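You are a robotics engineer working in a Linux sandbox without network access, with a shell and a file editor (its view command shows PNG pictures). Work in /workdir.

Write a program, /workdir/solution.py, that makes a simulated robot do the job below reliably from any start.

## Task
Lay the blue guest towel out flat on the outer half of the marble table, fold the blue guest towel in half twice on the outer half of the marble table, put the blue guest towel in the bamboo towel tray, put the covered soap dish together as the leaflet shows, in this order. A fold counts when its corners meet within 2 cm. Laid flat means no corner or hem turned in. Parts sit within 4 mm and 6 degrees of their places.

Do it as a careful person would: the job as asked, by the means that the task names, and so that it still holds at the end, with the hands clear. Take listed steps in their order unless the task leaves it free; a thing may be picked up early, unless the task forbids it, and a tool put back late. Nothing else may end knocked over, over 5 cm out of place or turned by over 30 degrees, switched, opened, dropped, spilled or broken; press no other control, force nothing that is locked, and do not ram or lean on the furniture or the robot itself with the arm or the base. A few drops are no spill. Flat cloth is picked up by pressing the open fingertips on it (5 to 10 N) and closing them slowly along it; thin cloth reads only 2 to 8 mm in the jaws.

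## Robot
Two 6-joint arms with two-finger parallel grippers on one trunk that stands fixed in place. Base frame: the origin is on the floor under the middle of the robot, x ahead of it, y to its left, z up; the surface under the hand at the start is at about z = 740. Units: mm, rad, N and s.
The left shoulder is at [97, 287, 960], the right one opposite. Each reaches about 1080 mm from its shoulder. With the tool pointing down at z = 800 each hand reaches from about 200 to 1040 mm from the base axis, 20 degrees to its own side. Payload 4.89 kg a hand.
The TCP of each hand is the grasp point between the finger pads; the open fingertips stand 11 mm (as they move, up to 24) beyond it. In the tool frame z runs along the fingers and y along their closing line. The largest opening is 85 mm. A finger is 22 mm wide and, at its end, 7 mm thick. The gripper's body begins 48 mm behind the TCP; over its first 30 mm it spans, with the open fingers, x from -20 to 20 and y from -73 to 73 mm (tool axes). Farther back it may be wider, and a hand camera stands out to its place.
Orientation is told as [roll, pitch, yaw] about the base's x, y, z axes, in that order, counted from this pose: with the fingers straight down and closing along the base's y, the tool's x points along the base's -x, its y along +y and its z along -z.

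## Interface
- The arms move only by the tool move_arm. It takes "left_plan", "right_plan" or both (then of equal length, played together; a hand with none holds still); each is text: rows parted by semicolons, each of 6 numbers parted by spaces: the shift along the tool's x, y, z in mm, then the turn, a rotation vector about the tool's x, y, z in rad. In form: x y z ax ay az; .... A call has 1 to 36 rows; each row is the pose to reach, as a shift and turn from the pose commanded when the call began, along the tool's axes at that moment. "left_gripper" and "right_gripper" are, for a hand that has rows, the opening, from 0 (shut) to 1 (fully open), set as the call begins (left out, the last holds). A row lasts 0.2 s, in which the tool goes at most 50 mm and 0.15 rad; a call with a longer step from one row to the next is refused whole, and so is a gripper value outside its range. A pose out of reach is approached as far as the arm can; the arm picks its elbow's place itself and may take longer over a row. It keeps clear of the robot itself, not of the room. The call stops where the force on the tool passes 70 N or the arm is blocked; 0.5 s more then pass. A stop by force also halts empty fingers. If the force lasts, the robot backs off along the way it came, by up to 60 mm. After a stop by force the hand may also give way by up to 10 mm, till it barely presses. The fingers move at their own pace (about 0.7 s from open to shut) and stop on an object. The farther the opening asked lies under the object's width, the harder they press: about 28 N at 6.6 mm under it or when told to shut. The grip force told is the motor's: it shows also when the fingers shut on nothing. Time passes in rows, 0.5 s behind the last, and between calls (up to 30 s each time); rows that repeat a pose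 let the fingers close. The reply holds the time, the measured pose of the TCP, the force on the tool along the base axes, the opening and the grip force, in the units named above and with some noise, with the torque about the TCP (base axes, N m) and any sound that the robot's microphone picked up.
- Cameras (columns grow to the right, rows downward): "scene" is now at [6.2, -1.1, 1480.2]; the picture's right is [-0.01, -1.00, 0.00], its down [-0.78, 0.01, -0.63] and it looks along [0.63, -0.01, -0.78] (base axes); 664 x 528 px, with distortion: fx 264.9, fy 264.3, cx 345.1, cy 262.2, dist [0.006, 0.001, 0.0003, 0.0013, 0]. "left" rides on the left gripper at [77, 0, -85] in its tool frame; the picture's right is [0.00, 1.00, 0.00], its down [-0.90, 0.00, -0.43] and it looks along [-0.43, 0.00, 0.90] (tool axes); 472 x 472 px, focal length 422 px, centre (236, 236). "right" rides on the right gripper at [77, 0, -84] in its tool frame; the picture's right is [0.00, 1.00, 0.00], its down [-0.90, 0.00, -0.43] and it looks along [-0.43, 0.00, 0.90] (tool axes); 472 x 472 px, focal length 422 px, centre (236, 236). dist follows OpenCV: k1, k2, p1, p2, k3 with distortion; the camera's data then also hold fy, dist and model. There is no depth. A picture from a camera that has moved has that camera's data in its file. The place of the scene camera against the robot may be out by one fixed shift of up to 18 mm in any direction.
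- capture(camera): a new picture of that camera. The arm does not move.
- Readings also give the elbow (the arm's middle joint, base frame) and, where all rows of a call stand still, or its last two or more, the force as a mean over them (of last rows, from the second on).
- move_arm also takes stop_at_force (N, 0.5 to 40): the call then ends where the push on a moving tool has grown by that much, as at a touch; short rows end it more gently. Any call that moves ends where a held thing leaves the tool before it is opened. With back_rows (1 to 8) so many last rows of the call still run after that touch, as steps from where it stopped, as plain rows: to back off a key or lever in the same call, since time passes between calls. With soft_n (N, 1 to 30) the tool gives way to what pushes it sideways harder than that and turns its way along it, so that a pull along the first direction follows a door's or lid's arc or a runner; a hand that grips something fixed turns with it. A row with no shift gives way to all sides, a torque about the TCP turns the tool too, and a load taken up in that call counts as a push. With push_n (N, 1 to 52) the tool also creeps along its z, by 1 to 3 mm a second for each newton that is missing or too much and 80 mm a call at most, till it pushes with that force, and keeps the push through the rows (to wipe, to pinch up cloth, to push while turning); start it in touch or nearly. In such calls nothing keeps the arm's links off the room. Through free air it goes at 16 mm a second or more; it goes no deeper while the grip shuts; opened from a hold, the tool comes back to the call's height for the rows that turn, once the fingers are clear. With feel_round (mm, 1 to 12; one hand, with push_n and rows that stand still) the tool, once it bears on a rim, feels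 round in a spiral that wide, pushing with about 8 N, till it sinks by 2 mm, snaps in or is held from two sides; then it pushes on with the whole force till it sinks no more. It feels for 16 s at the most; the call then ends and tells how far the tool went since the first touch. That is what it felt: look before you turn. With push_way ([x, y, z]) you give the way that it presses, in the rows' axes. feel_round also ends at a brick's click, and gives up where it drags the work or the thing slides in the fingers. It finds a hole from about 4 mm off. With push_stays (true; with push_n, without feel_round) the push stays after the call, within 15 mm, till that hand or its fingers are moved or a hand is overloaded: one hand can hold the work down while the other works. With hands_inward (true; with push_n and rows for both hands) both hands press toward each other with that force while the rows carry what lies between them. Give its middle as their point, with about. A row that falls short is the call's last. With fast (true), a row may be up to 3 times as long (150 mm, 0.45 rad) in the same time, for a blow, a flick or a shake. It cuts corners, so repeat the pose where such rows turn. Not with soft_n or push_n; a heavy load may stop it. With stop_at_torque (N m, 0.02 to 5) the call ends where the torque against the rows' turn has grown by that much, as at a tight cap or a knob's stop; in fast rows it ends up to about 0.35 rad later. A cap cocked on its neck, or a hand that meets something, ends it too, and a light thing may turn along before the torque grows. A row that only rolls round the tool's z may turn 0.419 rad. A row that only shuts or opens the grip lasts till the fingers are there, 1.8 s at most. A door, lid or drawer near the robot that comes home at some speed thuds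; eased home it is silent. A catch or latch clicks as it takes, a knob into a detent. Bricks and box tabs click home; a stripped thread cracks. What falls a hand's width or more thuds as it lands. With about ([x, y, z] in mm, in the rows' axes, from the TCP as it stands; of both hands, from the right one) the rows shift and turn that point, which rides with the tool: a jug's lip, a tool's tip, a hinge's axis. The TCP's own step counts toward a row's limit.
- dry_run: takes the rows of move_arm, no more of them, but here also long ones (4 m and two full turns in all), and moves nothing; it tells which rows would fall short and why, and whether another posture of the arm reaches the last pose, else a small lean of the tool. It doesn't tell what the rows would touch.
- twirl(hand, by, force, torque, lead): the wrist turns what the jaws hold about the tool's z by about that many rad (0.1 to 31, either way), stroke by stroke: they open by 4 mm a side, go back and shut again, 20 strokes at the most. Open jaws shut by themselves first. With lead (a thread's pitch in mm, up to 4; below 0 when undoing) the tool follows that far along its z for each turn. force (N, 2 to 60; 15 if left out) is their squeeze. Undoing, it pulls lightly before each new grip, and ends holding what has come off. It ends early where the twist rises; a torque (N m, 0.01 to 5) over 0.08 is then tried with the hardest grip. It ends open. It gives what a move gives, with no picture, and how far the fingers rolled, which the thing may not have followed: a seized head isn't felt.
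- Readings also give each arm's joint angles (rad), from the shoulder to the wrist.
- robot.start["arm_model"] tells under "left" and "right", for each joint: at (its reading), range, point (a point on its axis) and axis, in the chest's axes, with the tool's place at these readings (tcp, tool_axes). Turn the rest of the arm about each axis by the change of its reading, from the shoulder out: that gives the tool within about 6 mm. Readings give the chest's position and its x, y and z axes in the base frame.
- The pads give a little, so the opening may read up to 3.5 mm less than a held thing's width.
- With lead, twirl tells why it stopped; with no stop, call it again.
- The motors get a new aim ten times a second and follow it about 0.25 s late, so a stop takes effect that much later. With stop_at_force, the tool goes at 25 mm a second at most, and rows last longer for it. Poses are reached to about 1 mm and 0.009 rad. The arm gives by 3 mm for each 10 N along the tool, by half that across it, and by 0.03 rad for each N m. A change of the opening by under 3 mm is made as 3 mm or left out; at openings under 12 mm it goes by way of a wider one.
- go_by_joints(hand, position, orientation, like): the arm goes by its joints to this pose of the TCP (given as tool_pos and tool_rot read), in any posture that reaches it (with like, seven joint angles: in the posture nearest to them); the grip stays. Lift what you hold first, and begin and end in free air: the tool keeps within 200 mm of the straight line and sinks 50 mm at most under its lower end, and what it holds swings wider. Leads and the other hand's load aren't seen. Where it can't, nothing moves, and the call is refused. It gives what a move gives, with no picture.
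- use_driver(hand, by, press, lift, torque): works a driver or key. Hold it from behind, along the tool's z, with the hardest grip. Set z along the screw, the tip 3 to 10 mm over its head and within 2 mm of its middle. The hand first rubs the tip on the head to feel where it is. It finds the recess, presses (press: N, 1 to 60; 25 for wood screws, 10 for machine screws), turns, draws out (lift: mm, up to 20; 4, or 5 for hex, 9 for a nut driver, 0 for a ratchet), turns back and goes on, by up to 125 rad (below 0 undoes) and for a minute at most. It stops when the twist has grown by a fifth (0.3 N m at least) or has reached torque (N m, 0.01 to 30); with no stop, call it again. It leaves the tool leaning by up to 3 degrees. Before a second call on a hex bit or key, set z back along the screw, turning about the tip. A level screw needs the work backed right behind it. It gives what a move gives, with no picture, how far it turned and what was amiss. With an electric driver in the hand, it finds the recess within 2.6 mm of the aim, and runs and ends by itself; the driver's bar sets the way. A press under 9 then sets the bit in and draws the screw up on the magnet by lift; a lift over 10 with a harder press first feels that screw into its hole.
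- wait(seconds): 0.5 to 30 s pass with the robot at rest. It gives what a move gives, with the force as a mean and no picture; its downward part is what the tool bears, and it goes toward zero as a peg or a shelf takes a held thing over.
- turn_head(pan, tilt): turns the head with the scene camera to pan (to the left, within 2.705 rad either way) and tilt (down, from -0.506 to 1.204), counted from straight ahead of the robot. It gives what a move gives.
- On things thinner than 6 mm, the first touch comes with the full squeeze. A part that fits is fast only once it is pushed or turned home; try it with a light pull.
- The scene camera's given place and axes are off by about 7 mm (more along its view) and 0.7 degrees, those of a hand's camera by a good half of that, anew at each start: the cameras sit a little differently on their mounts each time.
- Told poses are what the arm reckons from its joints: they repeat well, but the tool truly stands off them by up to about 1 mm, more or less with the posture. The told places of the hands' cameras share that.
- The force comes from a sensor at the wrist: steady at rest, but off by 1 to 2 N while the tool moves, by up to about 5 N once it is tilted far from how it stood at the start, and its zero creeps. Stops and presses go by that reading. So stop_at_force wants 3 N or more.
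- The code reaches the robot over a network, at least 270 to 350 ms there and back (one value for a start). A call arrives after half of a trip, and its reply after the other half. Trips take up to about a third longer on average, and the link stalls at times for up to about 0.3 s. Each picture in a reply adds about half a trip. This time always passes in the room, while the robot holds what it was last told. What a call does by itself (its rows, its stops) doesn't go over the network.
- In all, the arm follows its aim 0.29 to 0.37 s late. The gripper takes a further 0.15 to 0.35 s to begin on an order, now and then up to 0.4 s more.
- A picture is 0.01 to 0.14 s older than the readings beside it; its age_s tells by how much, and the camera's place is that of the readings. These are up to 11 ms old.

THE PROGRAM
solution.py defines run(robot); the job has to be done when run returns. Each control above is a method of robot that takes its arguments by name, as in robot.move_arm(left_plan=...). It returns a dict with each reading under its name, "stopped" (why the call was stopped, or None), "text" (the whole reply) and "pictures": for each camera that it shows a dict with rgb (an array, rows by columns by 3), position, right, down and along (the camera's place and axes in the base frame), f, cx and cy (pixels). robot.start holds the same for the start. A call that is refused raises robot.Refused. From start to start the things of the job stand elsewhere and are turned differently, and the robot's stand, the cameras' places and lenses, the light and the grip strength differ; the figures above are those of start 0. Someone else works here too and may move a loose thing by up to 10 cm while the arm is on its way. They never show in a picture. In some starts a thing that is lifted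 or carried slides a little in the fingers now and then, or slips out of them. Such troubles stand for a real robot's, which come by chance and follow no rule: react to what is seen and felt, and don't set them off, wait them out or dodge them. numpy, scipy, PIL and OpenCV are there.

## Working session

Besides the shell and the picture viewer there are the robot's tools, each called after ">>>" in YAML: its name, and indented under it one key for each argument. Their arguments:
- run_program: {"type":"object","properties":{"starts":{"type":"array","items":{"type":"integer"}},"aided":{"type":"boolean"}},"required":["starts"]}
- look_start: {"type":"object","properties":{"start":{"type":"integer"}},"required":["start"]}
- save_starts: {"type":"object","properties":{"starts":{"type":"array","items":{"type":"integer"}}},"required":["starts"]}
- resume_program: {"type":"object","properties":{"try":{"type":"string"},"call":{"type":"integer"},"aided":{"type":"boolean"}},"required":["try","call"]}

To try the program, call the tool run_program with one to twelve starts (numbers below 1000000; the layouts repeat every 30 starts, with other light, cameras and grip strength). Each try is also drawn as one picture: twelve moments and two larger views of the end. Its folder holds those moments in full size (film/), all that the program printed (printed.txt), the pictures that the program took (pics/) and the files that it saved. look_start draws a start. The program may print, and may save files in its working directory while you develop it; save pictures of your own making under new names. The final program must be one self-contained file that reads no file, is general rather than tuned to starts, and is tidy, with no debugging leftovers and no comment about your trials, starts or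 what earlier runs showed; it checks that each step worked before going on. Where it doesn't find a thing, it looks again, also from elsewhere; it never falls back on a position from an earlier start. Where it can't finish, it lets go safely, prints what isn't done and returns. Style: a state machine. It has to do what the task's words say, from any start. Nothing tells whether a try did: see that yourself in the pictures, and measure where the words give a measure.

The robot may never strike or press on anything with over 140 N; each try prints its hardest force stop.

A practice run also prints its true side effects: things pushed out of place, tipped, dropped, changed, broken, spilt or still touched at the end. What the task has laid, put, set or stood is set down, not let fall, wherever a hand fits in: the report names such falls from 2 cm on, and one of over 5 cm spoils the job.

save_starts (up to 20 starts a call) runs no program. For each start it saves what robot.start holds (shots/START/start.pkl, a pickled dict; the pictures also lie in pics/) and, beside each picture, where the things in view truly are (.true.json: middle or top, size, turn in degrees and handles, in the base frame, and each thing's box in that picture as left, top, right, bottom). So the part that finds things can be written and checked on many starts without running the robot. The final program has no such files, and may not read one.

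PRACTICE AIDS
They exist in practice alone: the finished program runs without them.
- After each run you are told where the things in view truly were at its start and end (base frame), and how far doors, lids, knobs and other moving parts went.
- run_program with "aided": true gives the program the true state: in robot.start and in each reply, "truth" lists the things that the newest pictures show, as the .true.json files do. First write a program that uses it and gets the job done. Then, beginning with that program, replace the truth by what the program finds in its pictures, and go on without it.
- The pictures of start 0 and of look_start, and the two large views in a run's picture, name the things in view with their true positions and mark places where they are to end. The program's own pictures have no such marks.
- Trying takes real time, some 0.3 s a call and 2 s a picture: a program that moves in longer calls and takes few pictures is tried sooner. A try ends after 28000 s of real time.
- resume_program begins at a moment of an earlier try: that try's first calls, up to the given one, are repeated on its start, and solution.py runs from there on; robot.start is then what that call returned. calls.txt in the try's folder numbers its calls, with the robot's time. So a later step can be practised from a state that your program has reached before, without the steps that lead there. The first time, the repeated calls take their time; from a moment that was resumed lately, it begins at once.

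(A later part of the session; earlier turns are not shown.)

```bash
cd /workdir && ls && ls dev && wc -l src/*.py && cat dev/build.sh && cat src/a_geometry.py src/b_pictures.py
```

```text
__pycache__
dev
pics
runs
shots
sim
solution.py
src
start0
a.png
b.png
base0.py
base1.py
base2.py
build.sh
cam.py
carry.py
d.sh
ed.py
edges.py
edges2.py
edges3.py
exp3.py
exp4.py
exp5.py
f1.py
f2.py
f3.py
f4.py
f5.py
f6.py
f7.py
fing.py
fing2.py
fing3.py
fing4.py
hook.py
ids.py
kin.py
lib.py
m0.png
m10.png
m20.png
mock.py
mock2.py
mont.py
r.sh
reg1.py
s.sh
show.py
t1.py
t10.py
t11.py
t12.py
t13.py
t14.py
t15.py
t16.py
t2.py
t3.py
t4.py
t5.py
t6.py
t7.py
t8.py
t9.py
v1.py
v2.py
v3.py
v4.py
v5.py
x1.py
x10.py
x11.py
x2.py
x3.py
x4.py
x5.py
x6.py
x7.py
x8.py
x9.py
  120 src/a_geometry.py
  285 src/b_pictures.py
  105 src/c_things.py
  166 src/d_towel.py
  229 src/e_arms.py
  884 src/f_job.py
 1789 total
#!/bin/sh
cd /workdir
if [ "$1" = final ]; then cat src/?_*.py | python3 -c "
import sys,re
s=sys.stdin.read(); s=re.sub(r' *self\.note\(.*\n','',s); s=s.replace('    def note(self, *words):\n        pass\n\n',''); assert 'note(' not in s; sys.stdout.write(s)" > solution.py; else cat src/?_*.py dev/hook.py dev/ids.py "$@" > solution.py; fi
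python3 -m py_compile solution.py && wc -l solution.py
"""Lay out, fold and stow the guest towel, then put the covered soap dish together.

The job runs as a state machine (class Job). Every state looks first, acts, and
leaves it to a fresh look to decide what comes next. All seeing is done with the
two hand cameras, whose mounts are calibrated on the outline of the open fingers.
Lengths are in mm, angles in rad, forces in N, places in the base frame.
"""
from collections import namedtuple

import cv2
import numpy as np
from scipy.ndimage import map_coordinates
from scipy.spatial.transform import Rotation

HANDS = ('left', 'right')
AHEAD, LEFT, UP = np.eye(3)
TABLE_Z = 740.0

Pose = namedtuple('Pose', 'place axes')


class Trouble(Exception):
    """The job cannot be carried on."""


# ---------------------------------------------------------------- geometry

def unit(vector):
    vector = np.asarray(vector, float)
    return vector / max(np.linalg.norm(vector), 1e-9)


def distance(a, b):
    return float(np.linalg.norm(np.asarray(a) - b))


def at(point, z):
    """The point moved to the height z."""
    return np.array([point[0], point[1], z], float)


def wrap(angle, period=2 * np.pi):
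    return (angle + period / 2) % period - period / 2


def turn(vector):
    return Rotation.from_rotvec(vector).as_matrix()


def turn_between(a, b):
    """Rotation vector, in the axes a, that leads from a to b."""
    return Rotation.from_matrix(a.T @ b).as_rotvec()


def heading(vector):
    return float(np.arctan2(vector[1], vector[0]))


def tilt_of(pose):
    return float(np.arccos(np.clip(pose.axes[2, 2], -1, 1)))


def level(point, yaw=0.0):
    """Pose of a thing that stands upright."""
    return Pose(np.asarray(point, float), turn(yaw * UP))


def shifted(pose, shift):
    return Pose(pose.place + shift, pose.axes)


def to_base(pose, points):
    return pose.place + np.asarray(points, float) @ pose.axes.T


def to_own(pose, points):
    return (np.asarray(points, float) - pose.place) @ pose.axes


def compose(outer, inner):
    return Pose(to_base(outer, inner.place), outer.axes @ inner.axes)


def inverse(pose):
    return Pose(-pose.place @ pose.axes, pose.axes.T)


def overlap(first, second, margin):
    """Whether two convex bodies, seen from above, come closer than about the margin."""
    angles = np.linspace(0, 2 * np.pi, 24, endpoint=False)
    ways = np.array([np.cos(angles), np.sin(angles)])
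    return bool(((first[:, :2] @ ways).min(0) - (second[:, :2] @ ways).max(0)).max() < margin)


def downward(yaw=0.0, pitch=0.0, roll=0.0):
    """Axes of a tool that points down, turned as the robot tells orientations."""
    return Rotation.from_euler('xyz', [roll, pitch, yaw]).as_matrix() @ np.diag([-1.0, 1.0, -1.0])


def fingertip(opening):
    """How far the fingertips stand beyond the TCP."""
    return float(np.interp(opening, [0, 30, 50, 60, 70, 85], [24, 23.5, 21, 19, 16, 11]))


def prism(length, width, radius, bottom, top, shift=(0, 0)):
    """Vertices of an upright prism with rounded corners."""
    angles = np.radians(np.arange(7.5, 360, 15))
    ring = np.c_[np.cos(angles), np.sin(angles)]
    ring = np.sign(ring) * [length / 2 - radius, width / 2 - radius] + radius * ring + shift
    return np.vstack([np.c_[ring, np.full(len(ring), z)] for z in (bottom, top)])


def rounded_block(length, width, radius, bottom, top, bevel):
    """Vertices of a prism whose upper and lower edges are rounded as well."""
    layers = []
    for angle in (0, np.pi / 6, np.pi / 3, np.pi / 2):
        inset, rise = bevel * (1 - np.cos(angle)), bevel * (1 - np.sin(angle))
        layers.append(prism(length - 2 * inset, width - 2 * inset, max(radius - inset, 0.1),
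                            bottom + rise, top - rise))
    return np.vstack(layers)


# ---------------------------------------------------------------- pictures

CAMERA = Pose(np.array([77.0, 0.0, -84.8]),
              turn(np.radians(-25.5) * LEFT) @ np.array([[0.0, -1, 0], [1, 0, 0], [0, 0, 1]]))
EXACT_MOUNT = Pose(np.zeros(3), np.eye(3))

Calibration = namedtuple('Calibration', 'mount gains share')
UNCALIBRATED = Calibration(EXACT_MOUNT, np.ones(3), 0.0)


def brightness(rgb):
    return rgb.mean(-1)


def darkness(rgb):
    return -rgb.mean(-1)


def blueness(rgb):
    red, green, blue = np.moveaxis(rgb, -1, 0)
    return 200 * (0.5 * (green + blue) - red) / (brightness(rgb) + 40)


def lilacness(rgb):
    red, green, blue = np.moveaxis(rgb, -1, 0)
    return 200 * np.maximum(np.minimum(0.5 * (red + blue), 1.25 * red) - green, 0) / (brightness(rgb) + 40)


def woodiness(rgb):
    red, _, blue = np.moveaxis(rgb, -1, 0)
    return 200 * np.maximum(red - blue, 0) / (brightness(rgb) + 40)


class View:
    """A hand camera's picture, with its colours and the camera's place corrected."""

    def __init__(self, picture, calibration=UNCALIBRATED, opening=85.0):
        axes = np.array([picture[key] for key in ('right', 'down', 'along')], float).T
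        told = Pose(np.array(picture['position'], float), Rotation.from_matrix(axes).as_matrix())
        self.tool = compose(told, inverse(CAMERA))
        self.camera = compose(told, calibration.mount)
        self.focal = picture['f']
        self.centre = np.array([picture['cx'], picture['cy']]) - 0.5
        balanced = np.minimum(picture['rgb'] * calibration.gains, 255).astype(np.float32)
        self.rgb = cv2.GaussianBlur(balanced, (0, 0), 0.7)
        self.channels = {}
        self.free = np.zeros(self.rgb.shape[:2], np.uint8)
        self.free[2:-2, 2:-2] = 1
        for side in (-1, 1):
            self.hide(self.tool, prism(25, 10, 1, -48, fingertip(opening) + 1.5, (0, side * (opening / 2 + 3.2))))
            self.hide(self.tool, prism(26, 30, 1, -48, fingertip(opening) - 10, (0, side * (opening / 2 + 18))))

    def hide(self, pose, vertices):
        """Mark the pixels that a convex body covers as not to be used."""
        pixels = np.rint(self.project(to_base(pose, vertices))).astype(np.int32)
        cv2.fillConvexPoly(self.free, cv2.convexHull(pixels), 0)

    def project(self, points):
        own = to_own(self.camera, points)
        return self.centre + self.focal * own[..., :2] / np.maximum(own[..., 2:], 1.0)

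    def locate(self, pixels, z):
        """Where the rays through the pixels meet the height z."""
        pixels = (np.asarray(pixels, float) - self.centre) / self.focal
        rays = np.concatenate([pixels, np.ones_like(pixels[..., :1])], -1) @ self.camera.axes.T
        return self.camera.place + rays * (z - self.camera.place[2]) / rays[..., 2:]

    def sees(self, pixels):
        return map_coordinates(self.free, np.moveaxis(pixels[..., ::-1], -1, 0), order=0) > 0

    def sample(self, channel, pixels):
        if channel not in self.channels:
            self.channels[channel] = channel(self.rgb)
        return map_coordinates(self.channels[channel], np.moveaxis(pixels[..., ::-1], -1, 0),
                               order=1, mode='nearest')

    def find_edges(self, channel, pixels, normals, reach, either_way=False):
        """Offsets along the normals to where the channel drops most, and the size of that drop."""
        steps = np.arange(-reach - 1.5, reach + 1.6, 0.5)
        profile = self.sample(channel, pixels[:, None] + normals[:, None] * steps[:, None])
        drop, steps = profile[:, :-4] - profile[:, 4:], steps[2:-2]
        if either_way:
            drop = abs(drop)
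        best = 1 + (drop * np.exp(-0.5 * (steps / reach) ** 2))[:, 1:-1].argmax(1)
        before, peak, after = (drop[np.arange(len(drop)), best + k] for k in (-1, 0, 1))
        shift = np.clip((before - after) / np.minimum(2 * (before - 2 * peak + after), -1e-6), -1, 1)
        return steps[best] + 0.5 * shift, peak


class Chart:
    """The pictures of a level plane, put together as seen from straight above."""

    def __init__(self, views, middle, size, z, cell=2.0):
        self.cell = cell
        self.corner = at(np.asarray(middle[:2]) - np.asarray(size) / 2, z)
        counts = (np.asarray(size) / cell).astype(int) + 1
        self.points = self.place(np.moveaxis(np.indices(counts), 0, -1))
        self.rgb = np.zeros(self.points.shape, np.float32)
        nearest = np.full(counts, np.inf)
        for view in views:
            pixels = view.project(self.points).astype(np.float32)
            away = np.linalg.norm(self.points - view.camera.place, axis=-1)
            use = (cv2.remap(view.free, pixels, None, cv2.INTER_NEAREST) > 0) & (away < nearest)
            self.rgb[use] = cv2.remap(view.rgb, pixels, None, cv2.INTER_LINEAR)[use]
            nearest[use] = away[use]
        self.seen = np.isfinite(nearest)

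    def place(self, cells):
        cells = np.asarray(cells, float) * self.cell
        return self.corner + np.concatenate([cells, np.zeros_like(cells[..., :1])], -1)

    def read(self, layer, points):
        cells = (np.asarray(points)[..., :2] - self.corner[:2]) / self.cell
        return map_coordinates(layer.astype(np.float32), np.moveaxis(cells, -1, 0), order=1)

    def blobs(self, mask, least, most=np.inf, bridge=0.0, speck=4.0):
        """Masks of the connected patches with an area in the given range, largest first."""
        mask = (mask & self.seen).astype(np.uint8)
        for operation, span in ((cv2.MORPH_OPEN, speck), (cv2.MORPH_CLOSE, bridge)):
            width = 2 * int(span / self.cell / 2) + 1
            mask = cv2.morphologyEx(mask, operation, cv2.getStructuringElement(cv2.MORPH_ELLIPSE, (width, width)))
        _, labels, stats, _ = cv2.connectedComponentsWithStats(mask)
        areas = stats[:, cv2.CC_STAT_AREA] * self.cell ** 2
        return [labels == k for k in np.argsort(-areas) if k and least <= areas[k] <= most]

    def rectangles(self, channel, size, contrast, count=1, yaws=np.radians(np.arange(0, 180, 7.5))):
        """Poses of the rectangles of this size whose four sides stand out best in a channel."""
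        inner = cv2.erode(self.seen.astype(np.uint8), np.ones((5, 5)))
        slopes = [slope * inner for slope in np.gradient(cv2.GaussianBlur(channel(self.rgb), (0, 0), 1.0))]
        slopes = [cv2.GaussianBlur(slope / (np.hypot(*slopes) + contrast / 4), (0, 0), 0.8) for slope in slopes]
        rows, columns = self.seen.shape
        border = int(max(size[:2]) / self.cell)
        slopes = np.pad(np.array(slopes, np.float32), ((0, 0), (border, border), (border, border)))
        best, best_yaw = np.zeros((rows, columns), np.float32), np.zeros((rows, columns))
        for yaw in yaws:
            axes, sides = turn(yaw * UP)[:2, :2].T, []
            for axis in (0, 1):
                outward = np.tensordot(axes[axis].astype(np.float32), slopes, 1)
                line = np.outer(np.linspace(-0.38, 0.38, 10), axes[1 - axis] * size[1 - axis])
                for sign in (-1, 1):
                    cells = border + np.rint((line + sign * axes[axis] * size[axis] / 2) / self.cell).astype(int)
                    sides.append(-sign / len(line) * sum(outward[i:i + rows, j:j + columns] for i, j in cells))
            score = 0.6 * np.mean(sides, 0) + 0.4 * np.min(sides, 0)
            best_yaw[score > best] = yaw
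            best = np.maximum(best, score)
        found = []
        while len(found) < count and best.max() > 0.15:
            cell = np.unravel_index(best.argmax(), best.shape)
            found.append(level(self.points[cell], best_yaw[cell]))
            best[np.linalg.norm(self.points - self.points[cell], axis=-1) < 0.8 * size[1]] = 0
        return found

    def box(self, mask):
        """Pose, length and width of the smallest rectangle round a patch."""
        middle, sides, angle = cv2.minAreaRect(self.points[mask][:, :2].astype(np.float32))
        yaw = np.radians(angle + (90 if sides[1] > sides[0] else 0))
        return level(at(middle, self.corner[2]), yaw), max(sides), min(sides)


def settle(pose, start, slack, pivot, terms, scale):
    """Robust least squares step that brings a body's points onto edges found in pictures.

    Each term holds a function from the pose to pixels, the edge pixels, their normals and
    weights. slack is how far the pose is expected to lie from start, along and about its own axes.
    """
    def moved(step):
        axes = pose.axes @ turn(step[3:])
        return Pose(to_base(pose, pivot + step[:3]) - axes @ pivot, axes)

    def misses(trial):
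        return np.concatenate([((draw(trial) - edges) * normals).sum(1) for draw, edges, normals, _ in terms])

    weights = np.concatenate([term[3] for term in terms])
    stiffness = 1 / np.square(slack)
    now = misses(pose)
    slopes = np.array([(misses(moved(step)) - now) / step.sum() for step in np.diag([0.1] * 3 + [0.001] * 3)]).T
    drift = np.r_[to_own(start, to_base(pose, pivot)) - pivot, turn_between(start.axes, pose.axes)]
    step = np.zeros(6)
    for _ in range(6):
        trusted = slopes.T * weights / (1 + ((now + slopes @ step) / scale) ** 2)
        step = -np.linalg.solve(trusted @ slopes + np.diag(stiffness), trusted @ now + stiffness * drift)
    return moved(step), abs(now + slopes @ step)


def finger_outline():
    """Points on the outline of the open fingers and a point inside for each, in the camera's axes."""
    points, ahead, inside = [], [], []
    for side in (-1, 1):
        for start, end, count in (((10.2, 44.1, 8.85), (10.2, 47.4, 8.85), 8),
                                  ((4, 42.6, 11.36), (-5, 42.6, 11.36), 12),
                                  ((-11, 42.6, 3), (-11, 42.6, -18), 24),
                                  ((11, 48.95, 4), (11, 48.95, 1), 5)):
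            line = np.linspace(start, end, count) * [1, side, 1]
            points.append(line)
            ahead.append(line + unit(line[-1] - line[0]))
            inside.append(np.tile([0, 46 * side, -5], (count, 1)))
    return [to_own(CAMERA, np.vstack(group)) for group in (points, ahead, inside)]


def calibrate(picture):
    """A hand camera's mount error and white balance, both taken from its open grey fingers."""
    view = View(picture)
    points, ahead, inside = finger_outline()

    def draw(mount, own=points):
        own = to_own(mount, own)
        return view.centre + view.focal * own[..., :2] / own[..., 2:]

    pixels = draw(EXACT_MOUNT)
    normals = (draw(EXACT_MOUNT, ahead) - pixels)[:, ::-1] * [1, -1]
    normals *= np.sign(((pixels - draw(EXACT_MOUNT, inside)) * normals).sum(1))[:, None]
    normals /= np.linalg.norm(normals, axis=1)[:, None]

    shifts = np.mgrid[-7:7.1:0.5, -7:7.1:0.5, -14:14.1:1.0].reshape(3, -1).T
    trials = draw(EXACT_MOUNT, points[::3] - shifts[:, None])
    within, without = (view.sample(brightness, trials + side * 2 * normals[::3]) for side in (-1, 1))
    score = np.clip(np.log((without + 20) / (within + 20)), -0.5, 0.8).sum(1)
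    mount = Pose(shifts[score.argmax()], np.eye(3))
    for reach in (4, 3, 2):
        pixels = draw(mount)
        offsets, strength = view.find_edges(darkness, pixels, normals, reach)
        usable = (strength > 10) & (pixels < len(view.rgb) - 3).all(1) & (pixels > 2).all(1)
        term = (draw, pixels + normals * offsets[:, None], normals, 4.0 * usable)
        mount, miss = settle(mount, EXACT_MOUNT, [2.1, 2.1, 4.5, 0.005, 0.005, 0.005], np.zeros(3), [term], reach / 4)
    pads = to_own(CAMERA, [(x, y, z) for x in range(-6, 7) for y in (-42.6, 42.6) for z in range(-15, 4)])
    columns, rows = np.clip(np.rint(draw(mount, pads)).astype(int), 0, len(view.rgb) - 1).T
    grey = np.median(view.rgb[rows, columns], 0) + 1
    return Calibration(mount, grey.max() / grey, float(np.mean(usable & (miss < 0.4))))


class Shape:
    """A rigid thing, as convex pieces that each stand out in one colour channel."""

    def __init__(self, size, *pieces):
        self.size = np.array(size, float)
        self.pieces = pieces
        self.vertices = np.vstack([piece[0] for piece in pieces])
        self.block = prism(*size[:2], 4, 0, size[2])

    def middle(self, pose):
        return to_base(pose, self.size * UP / 2)

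    def outline(self, view, pose, spacing=3.0):
        """For each piece: points of its outline in the thing's axes, their pixels and outward normals."""
        for vertices, channel, contrast in self.pieces:
            pixels = view.project(to_base(pose, vertices))
            ring = cv2.convexHull(pixels.astype(np.float32), returnPoints=False)[:, 0]
            ring = np.r_[ring, ring[0]]
            sides = np.diff(pixels[ring], axis=0)
            lengths = np.linalg.norm(sides, axis=1) + 1e-9
            run = np.r_[0, np.cumsum(lengths)]
            stations = np.linspace(0, run[-1], int(np.clip(run[-1] / spacing, 12, 200)), endpoint=False)
            side = np.searchsorted(run, stations, 'right') - 1
            points = np.array([np.interp(stations, run, column) for column in vertices[ring].T]).T
            normals = sides[side, ::-1] * [1, -1] / lengths[side, None]
            yield points, view.project(to_base(pose, points)), normals, channel, contrast

    def fit(self, views, start, slack, reaches=(6, 4, 2, 1.5)):
        """The pose near start that fits the pictures best, and the share of the outline found there.

        The outline is sought within each of the reaches (mm) in turn.
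        """
        pose = start
        for reach in reaches:
            terms, sharp, owners, visible = [], [], [], []
            for index, view in enumerate(views):
                zoom = view.focal / distance(view.camera.place, pose.place)
                for points, pixels, normals, channel, contrast in self.outline(view, pose):
                    offsets, strength = view.find_edges(channel, pixels, normals, max(reach * zoom, 2.0), contrast < 0)
                    edges = pixels + normals * offsets[:, None]
                    seen = view.sees(edges + 2 * normals) & view.sees(edges - 2 * normals)
                    weights = seen * np.clip(strength / abs(contrast) - 0.5, 0, 1)
                    terms.append((lambda trial, view=view, points=points: view.project(to_base(trial, points)),
                                  edges, normals, weights))
                    sharp.append(weights > 0.3)
                    visible.append(seen)
                    owners.append(np.full(len(points), index))
            pose, miss = settle(pose, start, slack, self.size * UP / 2, terms, max(reach * zoom / 3, 0.8))
        found = np.concatenate(sharp) & (miss < 1.5)
        owners, visible = np.concatenate(owners), np.concatenate(visible)
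        shares = [found[owners == k].sum() / max(visible[owners == k].sum(), 0.4 * np.sum(owners == k))
                  for k in range(len(views))]
        return pose, float(min(shares))
```

```bash
cd /workdir && cat src/c_things.py src/d_towel.py
```

```text
# ---------------------------------------------------------------- rigid things

BOARD_TOP = TABLE_Z + 8
TRAY_FLOOR = TABLE_Z + 6

STANDING = (10, 10, 0.1, 0.001, 0.001, 0.1)
LYING = (10, 10, 5, 0.15, 0.15, 0.2)

TRAY = Shape((300, 220, 26), (prism(300, 220, 15, 0, 26), woodiness, 15))
BOARD = Shape((340, 190, 8), (prism(340, 190, 12, 0, 8), darkness, 8))
DISH = Shape((130, 86, 20), (np.vstack([prism(130.2, 86, 14, 0, 5.7), prism(111, 67, 7, 6, 19.5)]), brightness, 8))
GRID = Shape((100, 56, 22), *[(prism(99.6, 8.1, 0.5, 14.5, 22, (0, side)), woodiness, 15)
                              for side in (-24, -8, 8, 24)])
SOAP = Shape((46, 34, 22), (rounded_block(46, 34, 5.8, 0, 22, 4.6), lilacness, 15))
KNOB = Shape((22, 22, 78), (rounded_block(22, 22, 11, 68, 78, 2), blueness, 25))
COVER = Shape((123, 79, 78), KNOB.pieces[0], (rounded_block(122.7, 79.6, 13.4, 0, 53.5, 4.8), brightness, -5))


def find_front_edge(views):
    """x of the table's front edge, where the picture turns from dark floor to bright marble."""
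    middle = np.mean([view.tool.place for view in views], 0)
    chart = Chart(views, middle, (900, 900), TABLE_Z)
    light = np.log(brightness(chart.rgb) + 20)
    rise = np.where(chart.seen[4:] & chart.seen[:-4], np.clip(light[4:] - light[:-4], -0.8, 0.8), 0)
    score = cv2.GaussianBlur(rise.sum(1) * chart.cell, (1, 5), 0).ravel()
    if score.max() < 120:
        return None
    return float(chart.points[np.argmax(score > 0.6 * score.max()) + 4, 0, 0])


def sight_front_edge(view, front, y_from, y_to):
    """x of the table's front edge along a stretch of it, from a close picture taken over the table."""
    points = np.linspace((front, y_from, TABLE_Z), (front, y_to, TABLE_Z), 30)
    pixels = view.project(points)
    outward = unit(view.project(points[0] - AHEAD) - pixels[0])
    offsets, strength = view.find_edges(brightness, pixels, np.tile(outward, (len(pixels), 1)), 10)
    edge = view.locate(pixels + np.outer(offsets, outward), TABLE_Z)[view.sees(pixels) & (strength > 15), 0]
    return float(np.median(edge)) if len(edge) > 10 else front


def table_chart(views, front, middle_y, width, z, cell=2.0):
    """Chart of the table's outer half, leaving out the floor that shows before its edge."""
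    chart = Chart(views, (front + 200, middle_y), (460, width), z, cell)
    camera = views[0].camera.place
    hidden_by_edge = camera[0] + (front - camera[0]) * (camera[2] - z) / (camera[2] - TABLE_Z)
    chart.seen &= chart.points[..., 0] > hidden_by_edge + 3
    return chart


def find_tray(views, front):
    chart = table_chart(views, front, views[0].tool.place[1], 1100, TABLE_Z + 22, 4.0)
    for guess in chart.rectangles(woodiness, TRAY.size, 40, 2, np.radians(np.arange(50, 131, 4))):
        start = Pose(at(guess.place, TABLE_Z), guess.axes)
        pose, share = TRAY.fit(views, start, STANDING, (15, 8, 4, 2))
        if share > 0.6:
            return pose
    return None


def find_board(views, front):
    chart = table_chart(views, front, views[0].tool.place[1], 900, BOARD_TOP, 3.0)
    for guess in chart.rectangles(darkness, BOARD.size, 20, 3, np.radians(np.arange(-20, 21, 2.5))):
        start = Pose(at(guess.place, TABLE_Z), guess.axes)
        pose, share = BOARD.fit(views, start, STANDING, (8, 4, 2))
        if share > 0.35:
            return pose
    return None


def best_fit(fits):
    return max(fits, key=lambda fit: fit[1])


def fit_any_yaw(shape, views, start):
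    trials = [Pose(start.place, turn(yaw * UP) @ start.axes) for yaw in np.radians(np.arange(0, 180, 10))]
    return best_fit(shape.fit(views, trial, LYING, (7, 4, 2)) for trial in trials)


def fit_any_way_up(shape, views, middle):
    trials = [Pose(middle - axes @ (shape.size * UP / 2), axes) for axes in Rotation.random(90, 0).as_matrix()]
    pose, share = best_fit(shape.fit(views, trial, (15, 15, 15, 0.4, 0.4, 0.4), (14, 8, 4, 2)) for trial in trials)
    return (pose if pose.axes[2, 2] > 0 else compose(pose, Pose(shape.size * UP, turn(np.pi * AHEAD)))), share


def spot(shape, view, front, board):
    """Rough poses of the things of one shape on and about the board, the clearest first."""
    mark, channel, height, contrast, count = {
        DISH: (DISH, brightness, 5, 15, 3), GRID: (GRID, woodiness, 16, 40, 1),
        SOAP: (SOAP, lilacness, 14, 25, 2), COVER: (KNOB, blueness, 72, 40, 1)}[shape]
    chart = table_chart([view], front, board.place[1], 640, BOARD_TOP + height)
    fits = []
    for guess in chart.rectangles(channel, mark.size, contrast, 4):
        start = Pose(at(guess.place, BOARD_TOP), guess.axes)
        pose, share = mark.fit([view], start, (10, 10, 2, 0.03, 0.03, 0.2))
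        if share > 0.5:
            fits.append(fit_any_yaw(shape, [view], pose) if shape is COVER else (pose, share))
    found = [pose for pose, share in sorted(fits, key=lambda fit: -fit[1]) if share > 0.4]
    if shape is SOAP:
        for pose in found:
            chart.seen &= (abs(to_own(pose, chart.points)[..., :2]) > SOAP.size[:2] / 2 + 4).any(-1)
        patches = chart.blobs(lilacness(chart.rgb) > 16, 250, 5000, speck=8)
        found += [shifted(chart.box(patch)[0], -height * UP) for patch in patches]
    return found[:count]


# ---------------------------------------------------------------- the towel

TOWEL_LENGTH, TOWEL_WIDTH = 448.0, 298.0
LAYER = 6.5

End = namedtuple('End', 'middle width')
Tip = namedtuple('Tip', 'place inward clutter')


class Cloth:
    """The towel's outline in a chart."""

    def __init__(self, chart, mask):
        self.chart = chart
        contour = max(cv2.findContours(mask.astype(np.uint8), cv2.RETR_EXTERNAL, cv2.CHAIN_APPROX_NONE)[0], key=len)
        self.mask = cv2.drawContours(np.zeros(mask.shape, np.uint8), [contour], -1, 1, cv2.FILLED) > 0
        cells = contour[:, 0, ::-1]
        in_view = cv2.erode(chart.seen.astype(np.uint8), np.ones((7, 7)), borderValue=0)[tuple(cells.T)] > 0
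        self.whole = bool(in_view.all())
        self.outline = chart.place(cells[in_view])
        self.middle = chart.points[self.mask].mean(0)
        self.area = self.mask.sum() * chart.cell ** 2
        self.depth = cv2.distanceTransform(self.mask.astype(np.uint8), cv2.DIST_L2, 5) * chart.cell
        self.box, self.length, self.width = chart.box(self.mask)

    def around(self, point, radius):
        """Share of the disc round a point that the cloth covers, and the way to that cloth's middle."""
        offsets = np.mgrid[-radius:radius:25j, -radius:radius:25j, 0:1].reshape(3, -1).T
        offsets = offsets[np.linalg.norm(offsets, axis=1) <= radius]
        covered = self.chart.read(self.mask, point + offsets)
        return covered.mean(), unit(covered @ offsets)

    def tips(self):
        """The points that stick out of the outline; a free, smooth corner has little clutter."""
        hull = cv2.convexHull(self.outline[:, :2].astype(np.float32), returnPoints=False)[:, 0]
        sharpness = [(self.around(point, 22)[0] + self.around(point, 45)[0], k) for k, point in
                     enumerate(self.outline[hull])]
        tips = []
        for score, k in sorted(sharpness):
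            point = self.outline[hull[k]]
            if score < 0.8 and all(distance(point, tip.place) > 60 for tip in tips):
                crowding = np.mean([self.around(point, radius)[0] for radius in (45, 90)])
                tips.append(Tip(point, self.around(point, 45)[1], crowding + self.wrinkles(point)))
        return tips

    def ends_near(self, tip):
        """Whether the cloth still reaches up to a tip that was seen before, and no farther."""
        within, beyond = self.chart.read(self.mask, tip.place + np.outer((24, -26), tip.inward))
        return within > 0.5 > beyond

    def wrinkles(self, point):
        """How uneven the cloth's shading is near a point."""
        inner = cv2.erode(self.mask.astype(np.uint8), np.ones((7, 7))) > 0
        inner &= np.linalg.norm(self.chart.points - point, axis=-1) < 65
        slope = np.hypot(*np.gradient(np.log(brightness(self.chart.rgb) + 10), self.chart.cell))
        return float(min(4 * slope[inner].mean(), 0.12)) if inner.any() else 0.12

    def hem_between(self, one, other):
        """Whether the outline runs straight between two points, for the length of one of the towel's edges."""
        line, aside = np.linspace(one, other, 16)[1:-1], 14 * unit(np.cross(other - one, UP))
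        contrast = self.chart.read(self.mask, line + aside) - self.chart.read(self.mask, line - aside)
        length = distance(one[:2], other[:2])
        return abs(contrast.mean()) > 0.75 and min(abs(length + 10 - edge) for edge in (TOWEL_LENGTH, TOWEL_WIDTH)) < 28

    def lengthwise(self):
        """The direction of the long side, pointing to the left."""
        return self.box.axes[:, 0] * np.sign(self.box.axes[1, 0] or 1)

    def end(self, outward):
        """The middle of the edge that faces outward and the cloth's width near it, or None if not in view."""
        across = np.cross(UP, outward)
        ahead, aside = self.outline @ outward, self.outline @ across
        depth = ahead.max() - ahead
        flanks = aside[(depth > 30) & (depth < 90)]
        if len(flanks) < 20 or np.ptp(flanks) < 80:
            return None
        split = (flanks.min() + flanks.max()) / 2
        low, high = np.median(flanks[flanks < split]), np.median(flanks[flanks > split])
        edge = ahead[(depth < 60) & (abs(aside - (low + high) / 2) < 0.35 * (high - low))]
        if len(edge) < 20:
            return None
        return End(at(edge.mean() * outward + (low + high) / 2 * across, TABLE_Z), float(high - low))

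    def corner(self, first, second, near):
        """Where the two straight edges next to a corner meet, and how much of its tip is missing.

        first and second are roughly the edges' outward normals; near is roughly the corner.
        """
        nearby = self.outline[np.linalg.norm((self.outline - near)[:, :2], axis=1) < 110]
        if len(nearby) < 20:
            return None, np.inf
        tip = nearby[np.argmax(nearby @ (first + second))]
        lines = []
        for normal, along in ((first, second), (second, first)):
            back, inset = (tip - nearby) @ along, (tip - nearby) @ normal
            edge = (back > 12) & (back < 70) & (inset < back)
            if edge.sum() < 8:
                return None, np.inf
            lines.append(np.polyfit(back[edge], inset[edge], 1))
        (slope_a, inset_a), (slope_b, inset_b) = lines
        insets = np.linalg.solve([[1, -slope_a], [-slope_b, 1]], [inset_a, inset_b])
        point = tip - insets[0] * first - insets[1] * second
        return point, distance(point, tip) + 30 * abs(slope_a + slope_b)

    def corners(self):
        """The four corners in turn, the first two on one short side, and the worst flaw among them."""
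        along, across = self.box.axes[:, 0], self.box.axes[:, 1]
        found = [self.corner(a * along, b * across, to_base(self.box, (a * self.length / 2, b * self.width / 2, 0)))
                 for a, b in ((1, 1), (1, -1), (-1, -1), (-1, 1))]
        return [point for point, _ in found], max(flaw for _, flaw in found)

    def lies_flat(self):
        corners, flaw = self.corners()
        if not self.whole or flaw > 20:
            return False
        sides = np.linalg.norm(corners - np.roll(corners, -1, 0), axis=1)
        return bool((sides > np.tile([TOWEL_WIDTH - 20, TOWEL_LENGTH - 28], 2)).all()
                    and self.area > 0.9 * TOWEL_LENGTH * TOWEL_WIDTH)

    def lies_folded(self):
        return 0.85 * self.length * self.width < self.area < 0.65 * TOWEL_LENGTH * TOWEL_WIDTH

    def shows_inner_hem(self):
        """Whether a hem lies well inside the outline. It shows as a thin dark line in a fine chart."""
        light = np.log(self.chart.rgb[..., 1:].mean(-1) + 10)
        thin = np.clip(cv2.GaussianBlur(light, (0, 0), 1.5) - cv2.GaussianBlur(light, (0, 0), 0.6), -0.03, 0.03)
        for angle in np.radians(np.arange(0, 180, 7.5)):
            x, y = int(round(15 * np.cos(angle))), int(round(15 * np.sin(angle)))
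            line = cv2.line(np.zeros((31, 31), np.float32), (15 - x, 15 - y), (15 + x, 15 + y), 1)
            if cv2.filter2D(thin * (self.depth > 24), -1, line / line.sum()).max() > 0.023:
                return True
        return False


def find_cloth(views, middle, z, size=(560, 760), cell=1.5):
    chart = Chart(views, middle, size, z, cell)
    blue = blueness(chart.rgb)
    patches = chart.blobs(blue > 45, 4000, speck=3)
    if not patches:
        return None
    return Cloth(chart, chart.blobs(blue > 0.45 * np.median(blue[patches[0]]), 4000, speck=3)[0])


def find_tips(views, middle):
    """Tips of the towel's outline; those that two cameras show are placed where their rays meet."""
    sightings = []
    for view in views:
        cloth = find_cloth([view], middle, TABLE_Z + LAYER)
        sightings += [(tip, view) for tip in (cloth.tips() if cloth else [])]
    tips = []
    for tip, view in sorted(sightings, key=lambda entry: distance(entry[0].place, entry[1].camera.place)):
        if any(distance(tip.place[:2], known.place[:2]) < 55 for known in tips):
            continue
        ray = view.camera.place - tip.place
        for twin, other in sightings:
            if other is not view and distance(twin.place, tip.place) < 55:
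                rays = np.c_[ray, twin.place - other.camera.place]
                shares = np.linalg.lstsq(rays, twin.place - tip.place, rcond=None)[0]
                if distance(rays @ shares, twin.place - tip.place) < 10:
                    rise = np.clip(shares[0] * ray[2], 0, 40)
                    tip = Tip(tip.place + ray * rise / ray[2], tip.inward, (tip.clutter + twin.clutter) / 2)
                break
        tips.append(tip)
    return sorted(tips, key=lambda tip: tip.clutter)
```

```bash
cd /workdir && cat src/e_arms.py
```

```text
# ---------------------------------------------------------------- the arms

OPEN = 85.0
SIDE = {'left': 1, 'right': -1}
PAN_AXIS = {'left': np.array([60.0, 420.0, 960.0]), 'right': np.array([60.0, -420.0, 960.0])}

Leg = namedtuple('Leg', 'poses step', defaults=[45.0])


class Interrupted(Exception):
    """A motion ended before its goal."""


def lean(axes, way, angle):
    """The tool's axes with the wrist leaned toward a level direction."""
    return turn(angle * np.cross(UP, way)) @ axes


def stretch(hand, pose):
    """How far the arm's first wrist joint is from the shoulder at this pose."""
    wrist = to_base(pose, -242 * UP)
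    forward, aside = turn(arm_bearing(hand, wrist) * UP).T[:2]
    out = wrist - 100 * unit(np.cross(pose.axes[:, 2], aside)) - PAN_AXIS[hand]
    return np.hypot(out @ forward, out[2])


def aiming(hand, own, point, axes):
    """Pose that has a point of the tool at a point of the room, leaned toward the shoulder as the reach demands."""
    for angle in np.arange(0, 1.15, 0.02):
        leaned = lean(axes, unit(at(PAN_AXIS[hand] - point, 0)), angle)
        pose = Pose(point - leaned @ own, leaned)
        if stretch(hand, pose) < 790:
            break
    return pose


def reaching(hand, tips, axes, opening=0.0):
    """Pose with the fingertips at a point."""
    return aiming(hand, fingertip(opening) * UP, tips, axes)


def viewpoint(hand, target, away, axes):
    """Pose whose camera has the target in the part of the picture that is clear of the fingers."""
    return aiming(hand, to_base(CAMERA, away * unit([0, -0.17, 1])), target, axes)


def arm_bearing(hand, place):
    """The yaw of the tool at this place when the wrist is in the middle of its range."""
    out = at(place - PAN_AXIS[hand], 0)
    return heading(out) + SIDE[hand] * np.arcsin(134.0 / max(distance(out, 0), 134.0))


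def unwound_yaw(hand, pose):
    """The tool's yaw, counted so that it changes smoothly over the wrist's range."""
    bearing = arm_bearing(hand, pose.place)
    return bearing + wrap(heading(-pose.axes[:, 0]) - bearing)


def turning(hand, start, goal):
    """The spin about the vertical, the way round that the wrist's range allows, and the tilt from pose to pose."""
    spin = unwound_yaw(hand, goal) - unwound_yaw(hand, start)
    return spin, turn_between(turn(spin * UP) @ start.axes, goal.axes)


def between(hand, start, goal, share):
    spin, tilt = turning(hand, start, goal)
    axes = turn(share * spin * UP) @ start.axes @ turn(share * tilt)
    return Pose(start.place + share * (goal.place - start.place), axes)


def closing_along(way, near):
    """Axes of a downward tool that closes along a level direction, with its yaw near the given one."""
    return downward(near + wrap(heading(way) - np.pi / 2 - near, np.pi))


class Arms:
    """Moves the hands by poses in the base frame and takes their cameras' pictures."""

    def __init__(self, robot):
        self.robot = robot
        self.readings = dict(robot.start)
        self.aim = {hand: self.tool(hand) for hand in HANDS}
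        self.grip = {hand: OPEN for hand in HANDS}
        self.calibration = {hand: UNCALIBRATED for hand in HANDS}

    def tool(self, hand):
        roll, pitch, yaw = self.readings[hand + '_tool_rot']
        return Pose(np.array(self.readings[hand + '_tool_pos'], float), downward(yaw, pitch, roll))

    def opening(self, hand):
        return self.readings[hand + '_width']

    def fingertips(self, hand):
        return to_base(self.tool(hand), UP * fingertip(self.opening(hand)))

    def holds(self, hand):
        return self.opening(hand) > self.grip[hand] + 1.2

    def support(self, hand):
        """The force with which the hand bears on what is under it."""
        return self.readings[hand + '_ft_force'][2]

    def look(self, hand):
        """A picture from the hand at rest. It also tells the tool's pose better than the readings do."""
        picture = self.robot.capture(camera=hand)['pictures'][hand]
        if self.opening(hand) > OPEN - 1 and self.calibration[hand].share < 0.95:
            self.calibration[hand] = max(self.calibration[hand], calibrate(picture), key=lambda found: found.share)
        view = View(picture, self.calibration[hand], self.opening(hand))
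        self.aim[hand] = view.tool
        return view

    def look_from(self, poses):
        """Pictures from the given poses, with the fingers open."""
        self.move(Leg(poses), grip={hand: OPEN for hand in poses}, hold=1)
        for _ in range(2):
            if min(self.opening(hand) for hand in poses) < OPEN - 1:
                self.stay(poses, 2)
        return [self.look(hand) for hand in poses]

    def plan(self, hand, path):
        aim = self.aim[hand]
        rows = [np.r_[to_own(aim, pose.place), turn_between(aim.axes, pose.axes)] for pose in path]
        return '; '.join(' '.join('%.4f' % value for value in row) for row in rows)

    def can_do(self, *legs):
        plans = {hand + '_plan': self.plan(hand, path[::-1 - len(path) // 12][::-1])
                 for hand, path in self.rows(legs).items()}
        try:
            return 'fall short' not in self.robot.dry_run(**plans)['text']
        except self.robot.Refused:
            return False

    def play(self, paths, grip=None, **options):
        """One call of the robot. Returns why it ended early, if it did."""
        for hand, path in paths.items():
            options[hand + '_plan'] = self.plan(hand, path)
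        for hand, opening in (grip or {}).items():
            options[hand + '_gripper'] = opening / OPEN
        try:
            reply = self.robot.move_arm(**options)
        except self.robot.Refused as refusal:
            raise Interrupted(str(refusal))
        self.readings.update(reply)
        self.grip.update(grip or {})
        stop, pushing = reply['stopped'], 'push_n' in options
        for hand, path in paths.items():
            tool = self.tool(hand)
            if distance(tool.place, path[-1].place) > 14 or distance(turn_between(tool.axes, path[-1].axes), 0) > 0.1:
                stop = stop or (None if pushing else 'the %s hand fell short' % hand)
        for hand in HANDS if stop else paths:
            self.aim[hand] = self.tool(hand) if stop or pushing else paths[hand][-1]
        return stop

    def stay(self, hands, rows=1, opening=None, **options):
        grip = None if opening is None else {hand: opening for hand in hands}
        return self.play({hand: [self.aim[hand]] * rows for hand in hands}, grip, **options)

    def rows(self, legs):
        """The legs cut into rows short enough for the robot."""
        now = {hand: self.aim[hand] for leg in legs for hand in leg.poses}
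        paths = {hand: [] for hand in now}
        for leg in legs:
            goal, count = {**now, **leg.poses}, 1
            for hand, start in now.items():
                spin, tilt = turning(hand, start, goal[hand])
                need = max(distance(start.place, goal[hand].place) / leg.step, (abs(spin) + distance(tilt, 0)) / 0.145)
                count = max(count, int(np.ceil(need - 1e-3)))
            for hand, start in now.items():
                paths[hand] += [between(hand, start, goal[hand], row / count) for row in range(1, count + 1)]
            now = goal
        return paths

    def move(self, *legs, grip=None, hold=0):
        paths = {hand: path + path[-1:] * hold for hand, path in self.rows(legs).items()}
        for first in range(0, max(map(len, paths.values())), 36):
            stop = self.play({hand: path[first:first + 36] for hand, path in paths.items()}, grip)
            if stop:
                raise Interrupted(stop)

    def feel(self, leg, force):
        """Move till the force grows by so much. Returns whether it did."""
        stop = self.play({hand: path[:36] for hand, path in self.rows([leg]).items()}, stop_at_force=force)
        if stop and 'force' not in stop and 'push' not in stop:
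            raise Interrupted(stop)
        return bool(stop)

    def rise(self, hands, z):
        """Lift the hands that are lower than z straight up to it."""
        poses = {hand: shifted(self.aim[hand], UP * (z - self.aim[hand].place[2]))
                 for hand in hands if self.aim[hand].place[2] < z - 1}
        if poses:
            self.move(Leg(poses))

    def press(self, hands, force):
        """Let the hands sink till they bear on what is under them."""
        for _ in range(4):
            self.stay(hands, 3, push_n=force)
            if min(self.support(hand) for hand in hands) > 0.45 * force:
                break

    def pinch(self, poses, opening):
        """Press the open fingertips on cloth and shut them along it. Returns whether all hands hold some."""
        above = {hand: shifted(pose, 60 * UP) for hand, pose in poses.items()}
        self.move(Leg(above), Leg(poses, 30), grip={hand: opening for hand in poses})
        self.press(poses, 7)
        self.stay(poses, 2, opening=0, push_n=7)
        if all(self.holds(hand) for hand in poses):
            return True
        self.release(poses, opening)
        return False

    def release(self, hands, opening, back=45.0):
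        """Open the fingers and draw them back along their length."""
        self.stay(hands, opening=opening)
        self.move(Leg({hand: shifted(self.aim[hand], -back * self.aim[hand].axes[:, 2]) for hand in hands}, 15))


def dragging(ends, axes, way, length, run, floor, last, step):
    """Legs that lay hanging cloth down: its hem is drawn along the floor for run, then the rest is paid out.

    ends and axes give each hand's last fingertip place and orientation, last its height over the floor.
    """
    stations = ((-run, length + 40, 45), (-run, length + 12, 30), (15 - run, length - 15, 15),
                (0.12 * length, length - 30, step), (0.44 * length, 0.68 * length, step),
                (0.72 * length, 0.33 * length, step), (length - 30, last + 16, step), (length, last, 12))
    return [Leg({hand: reaching(hand, at(end + way * (along - length), floor + max(height, last)), axes[hand])
                 for hand, end in ends.items()}, pace) for along, height, pace in stations]
```

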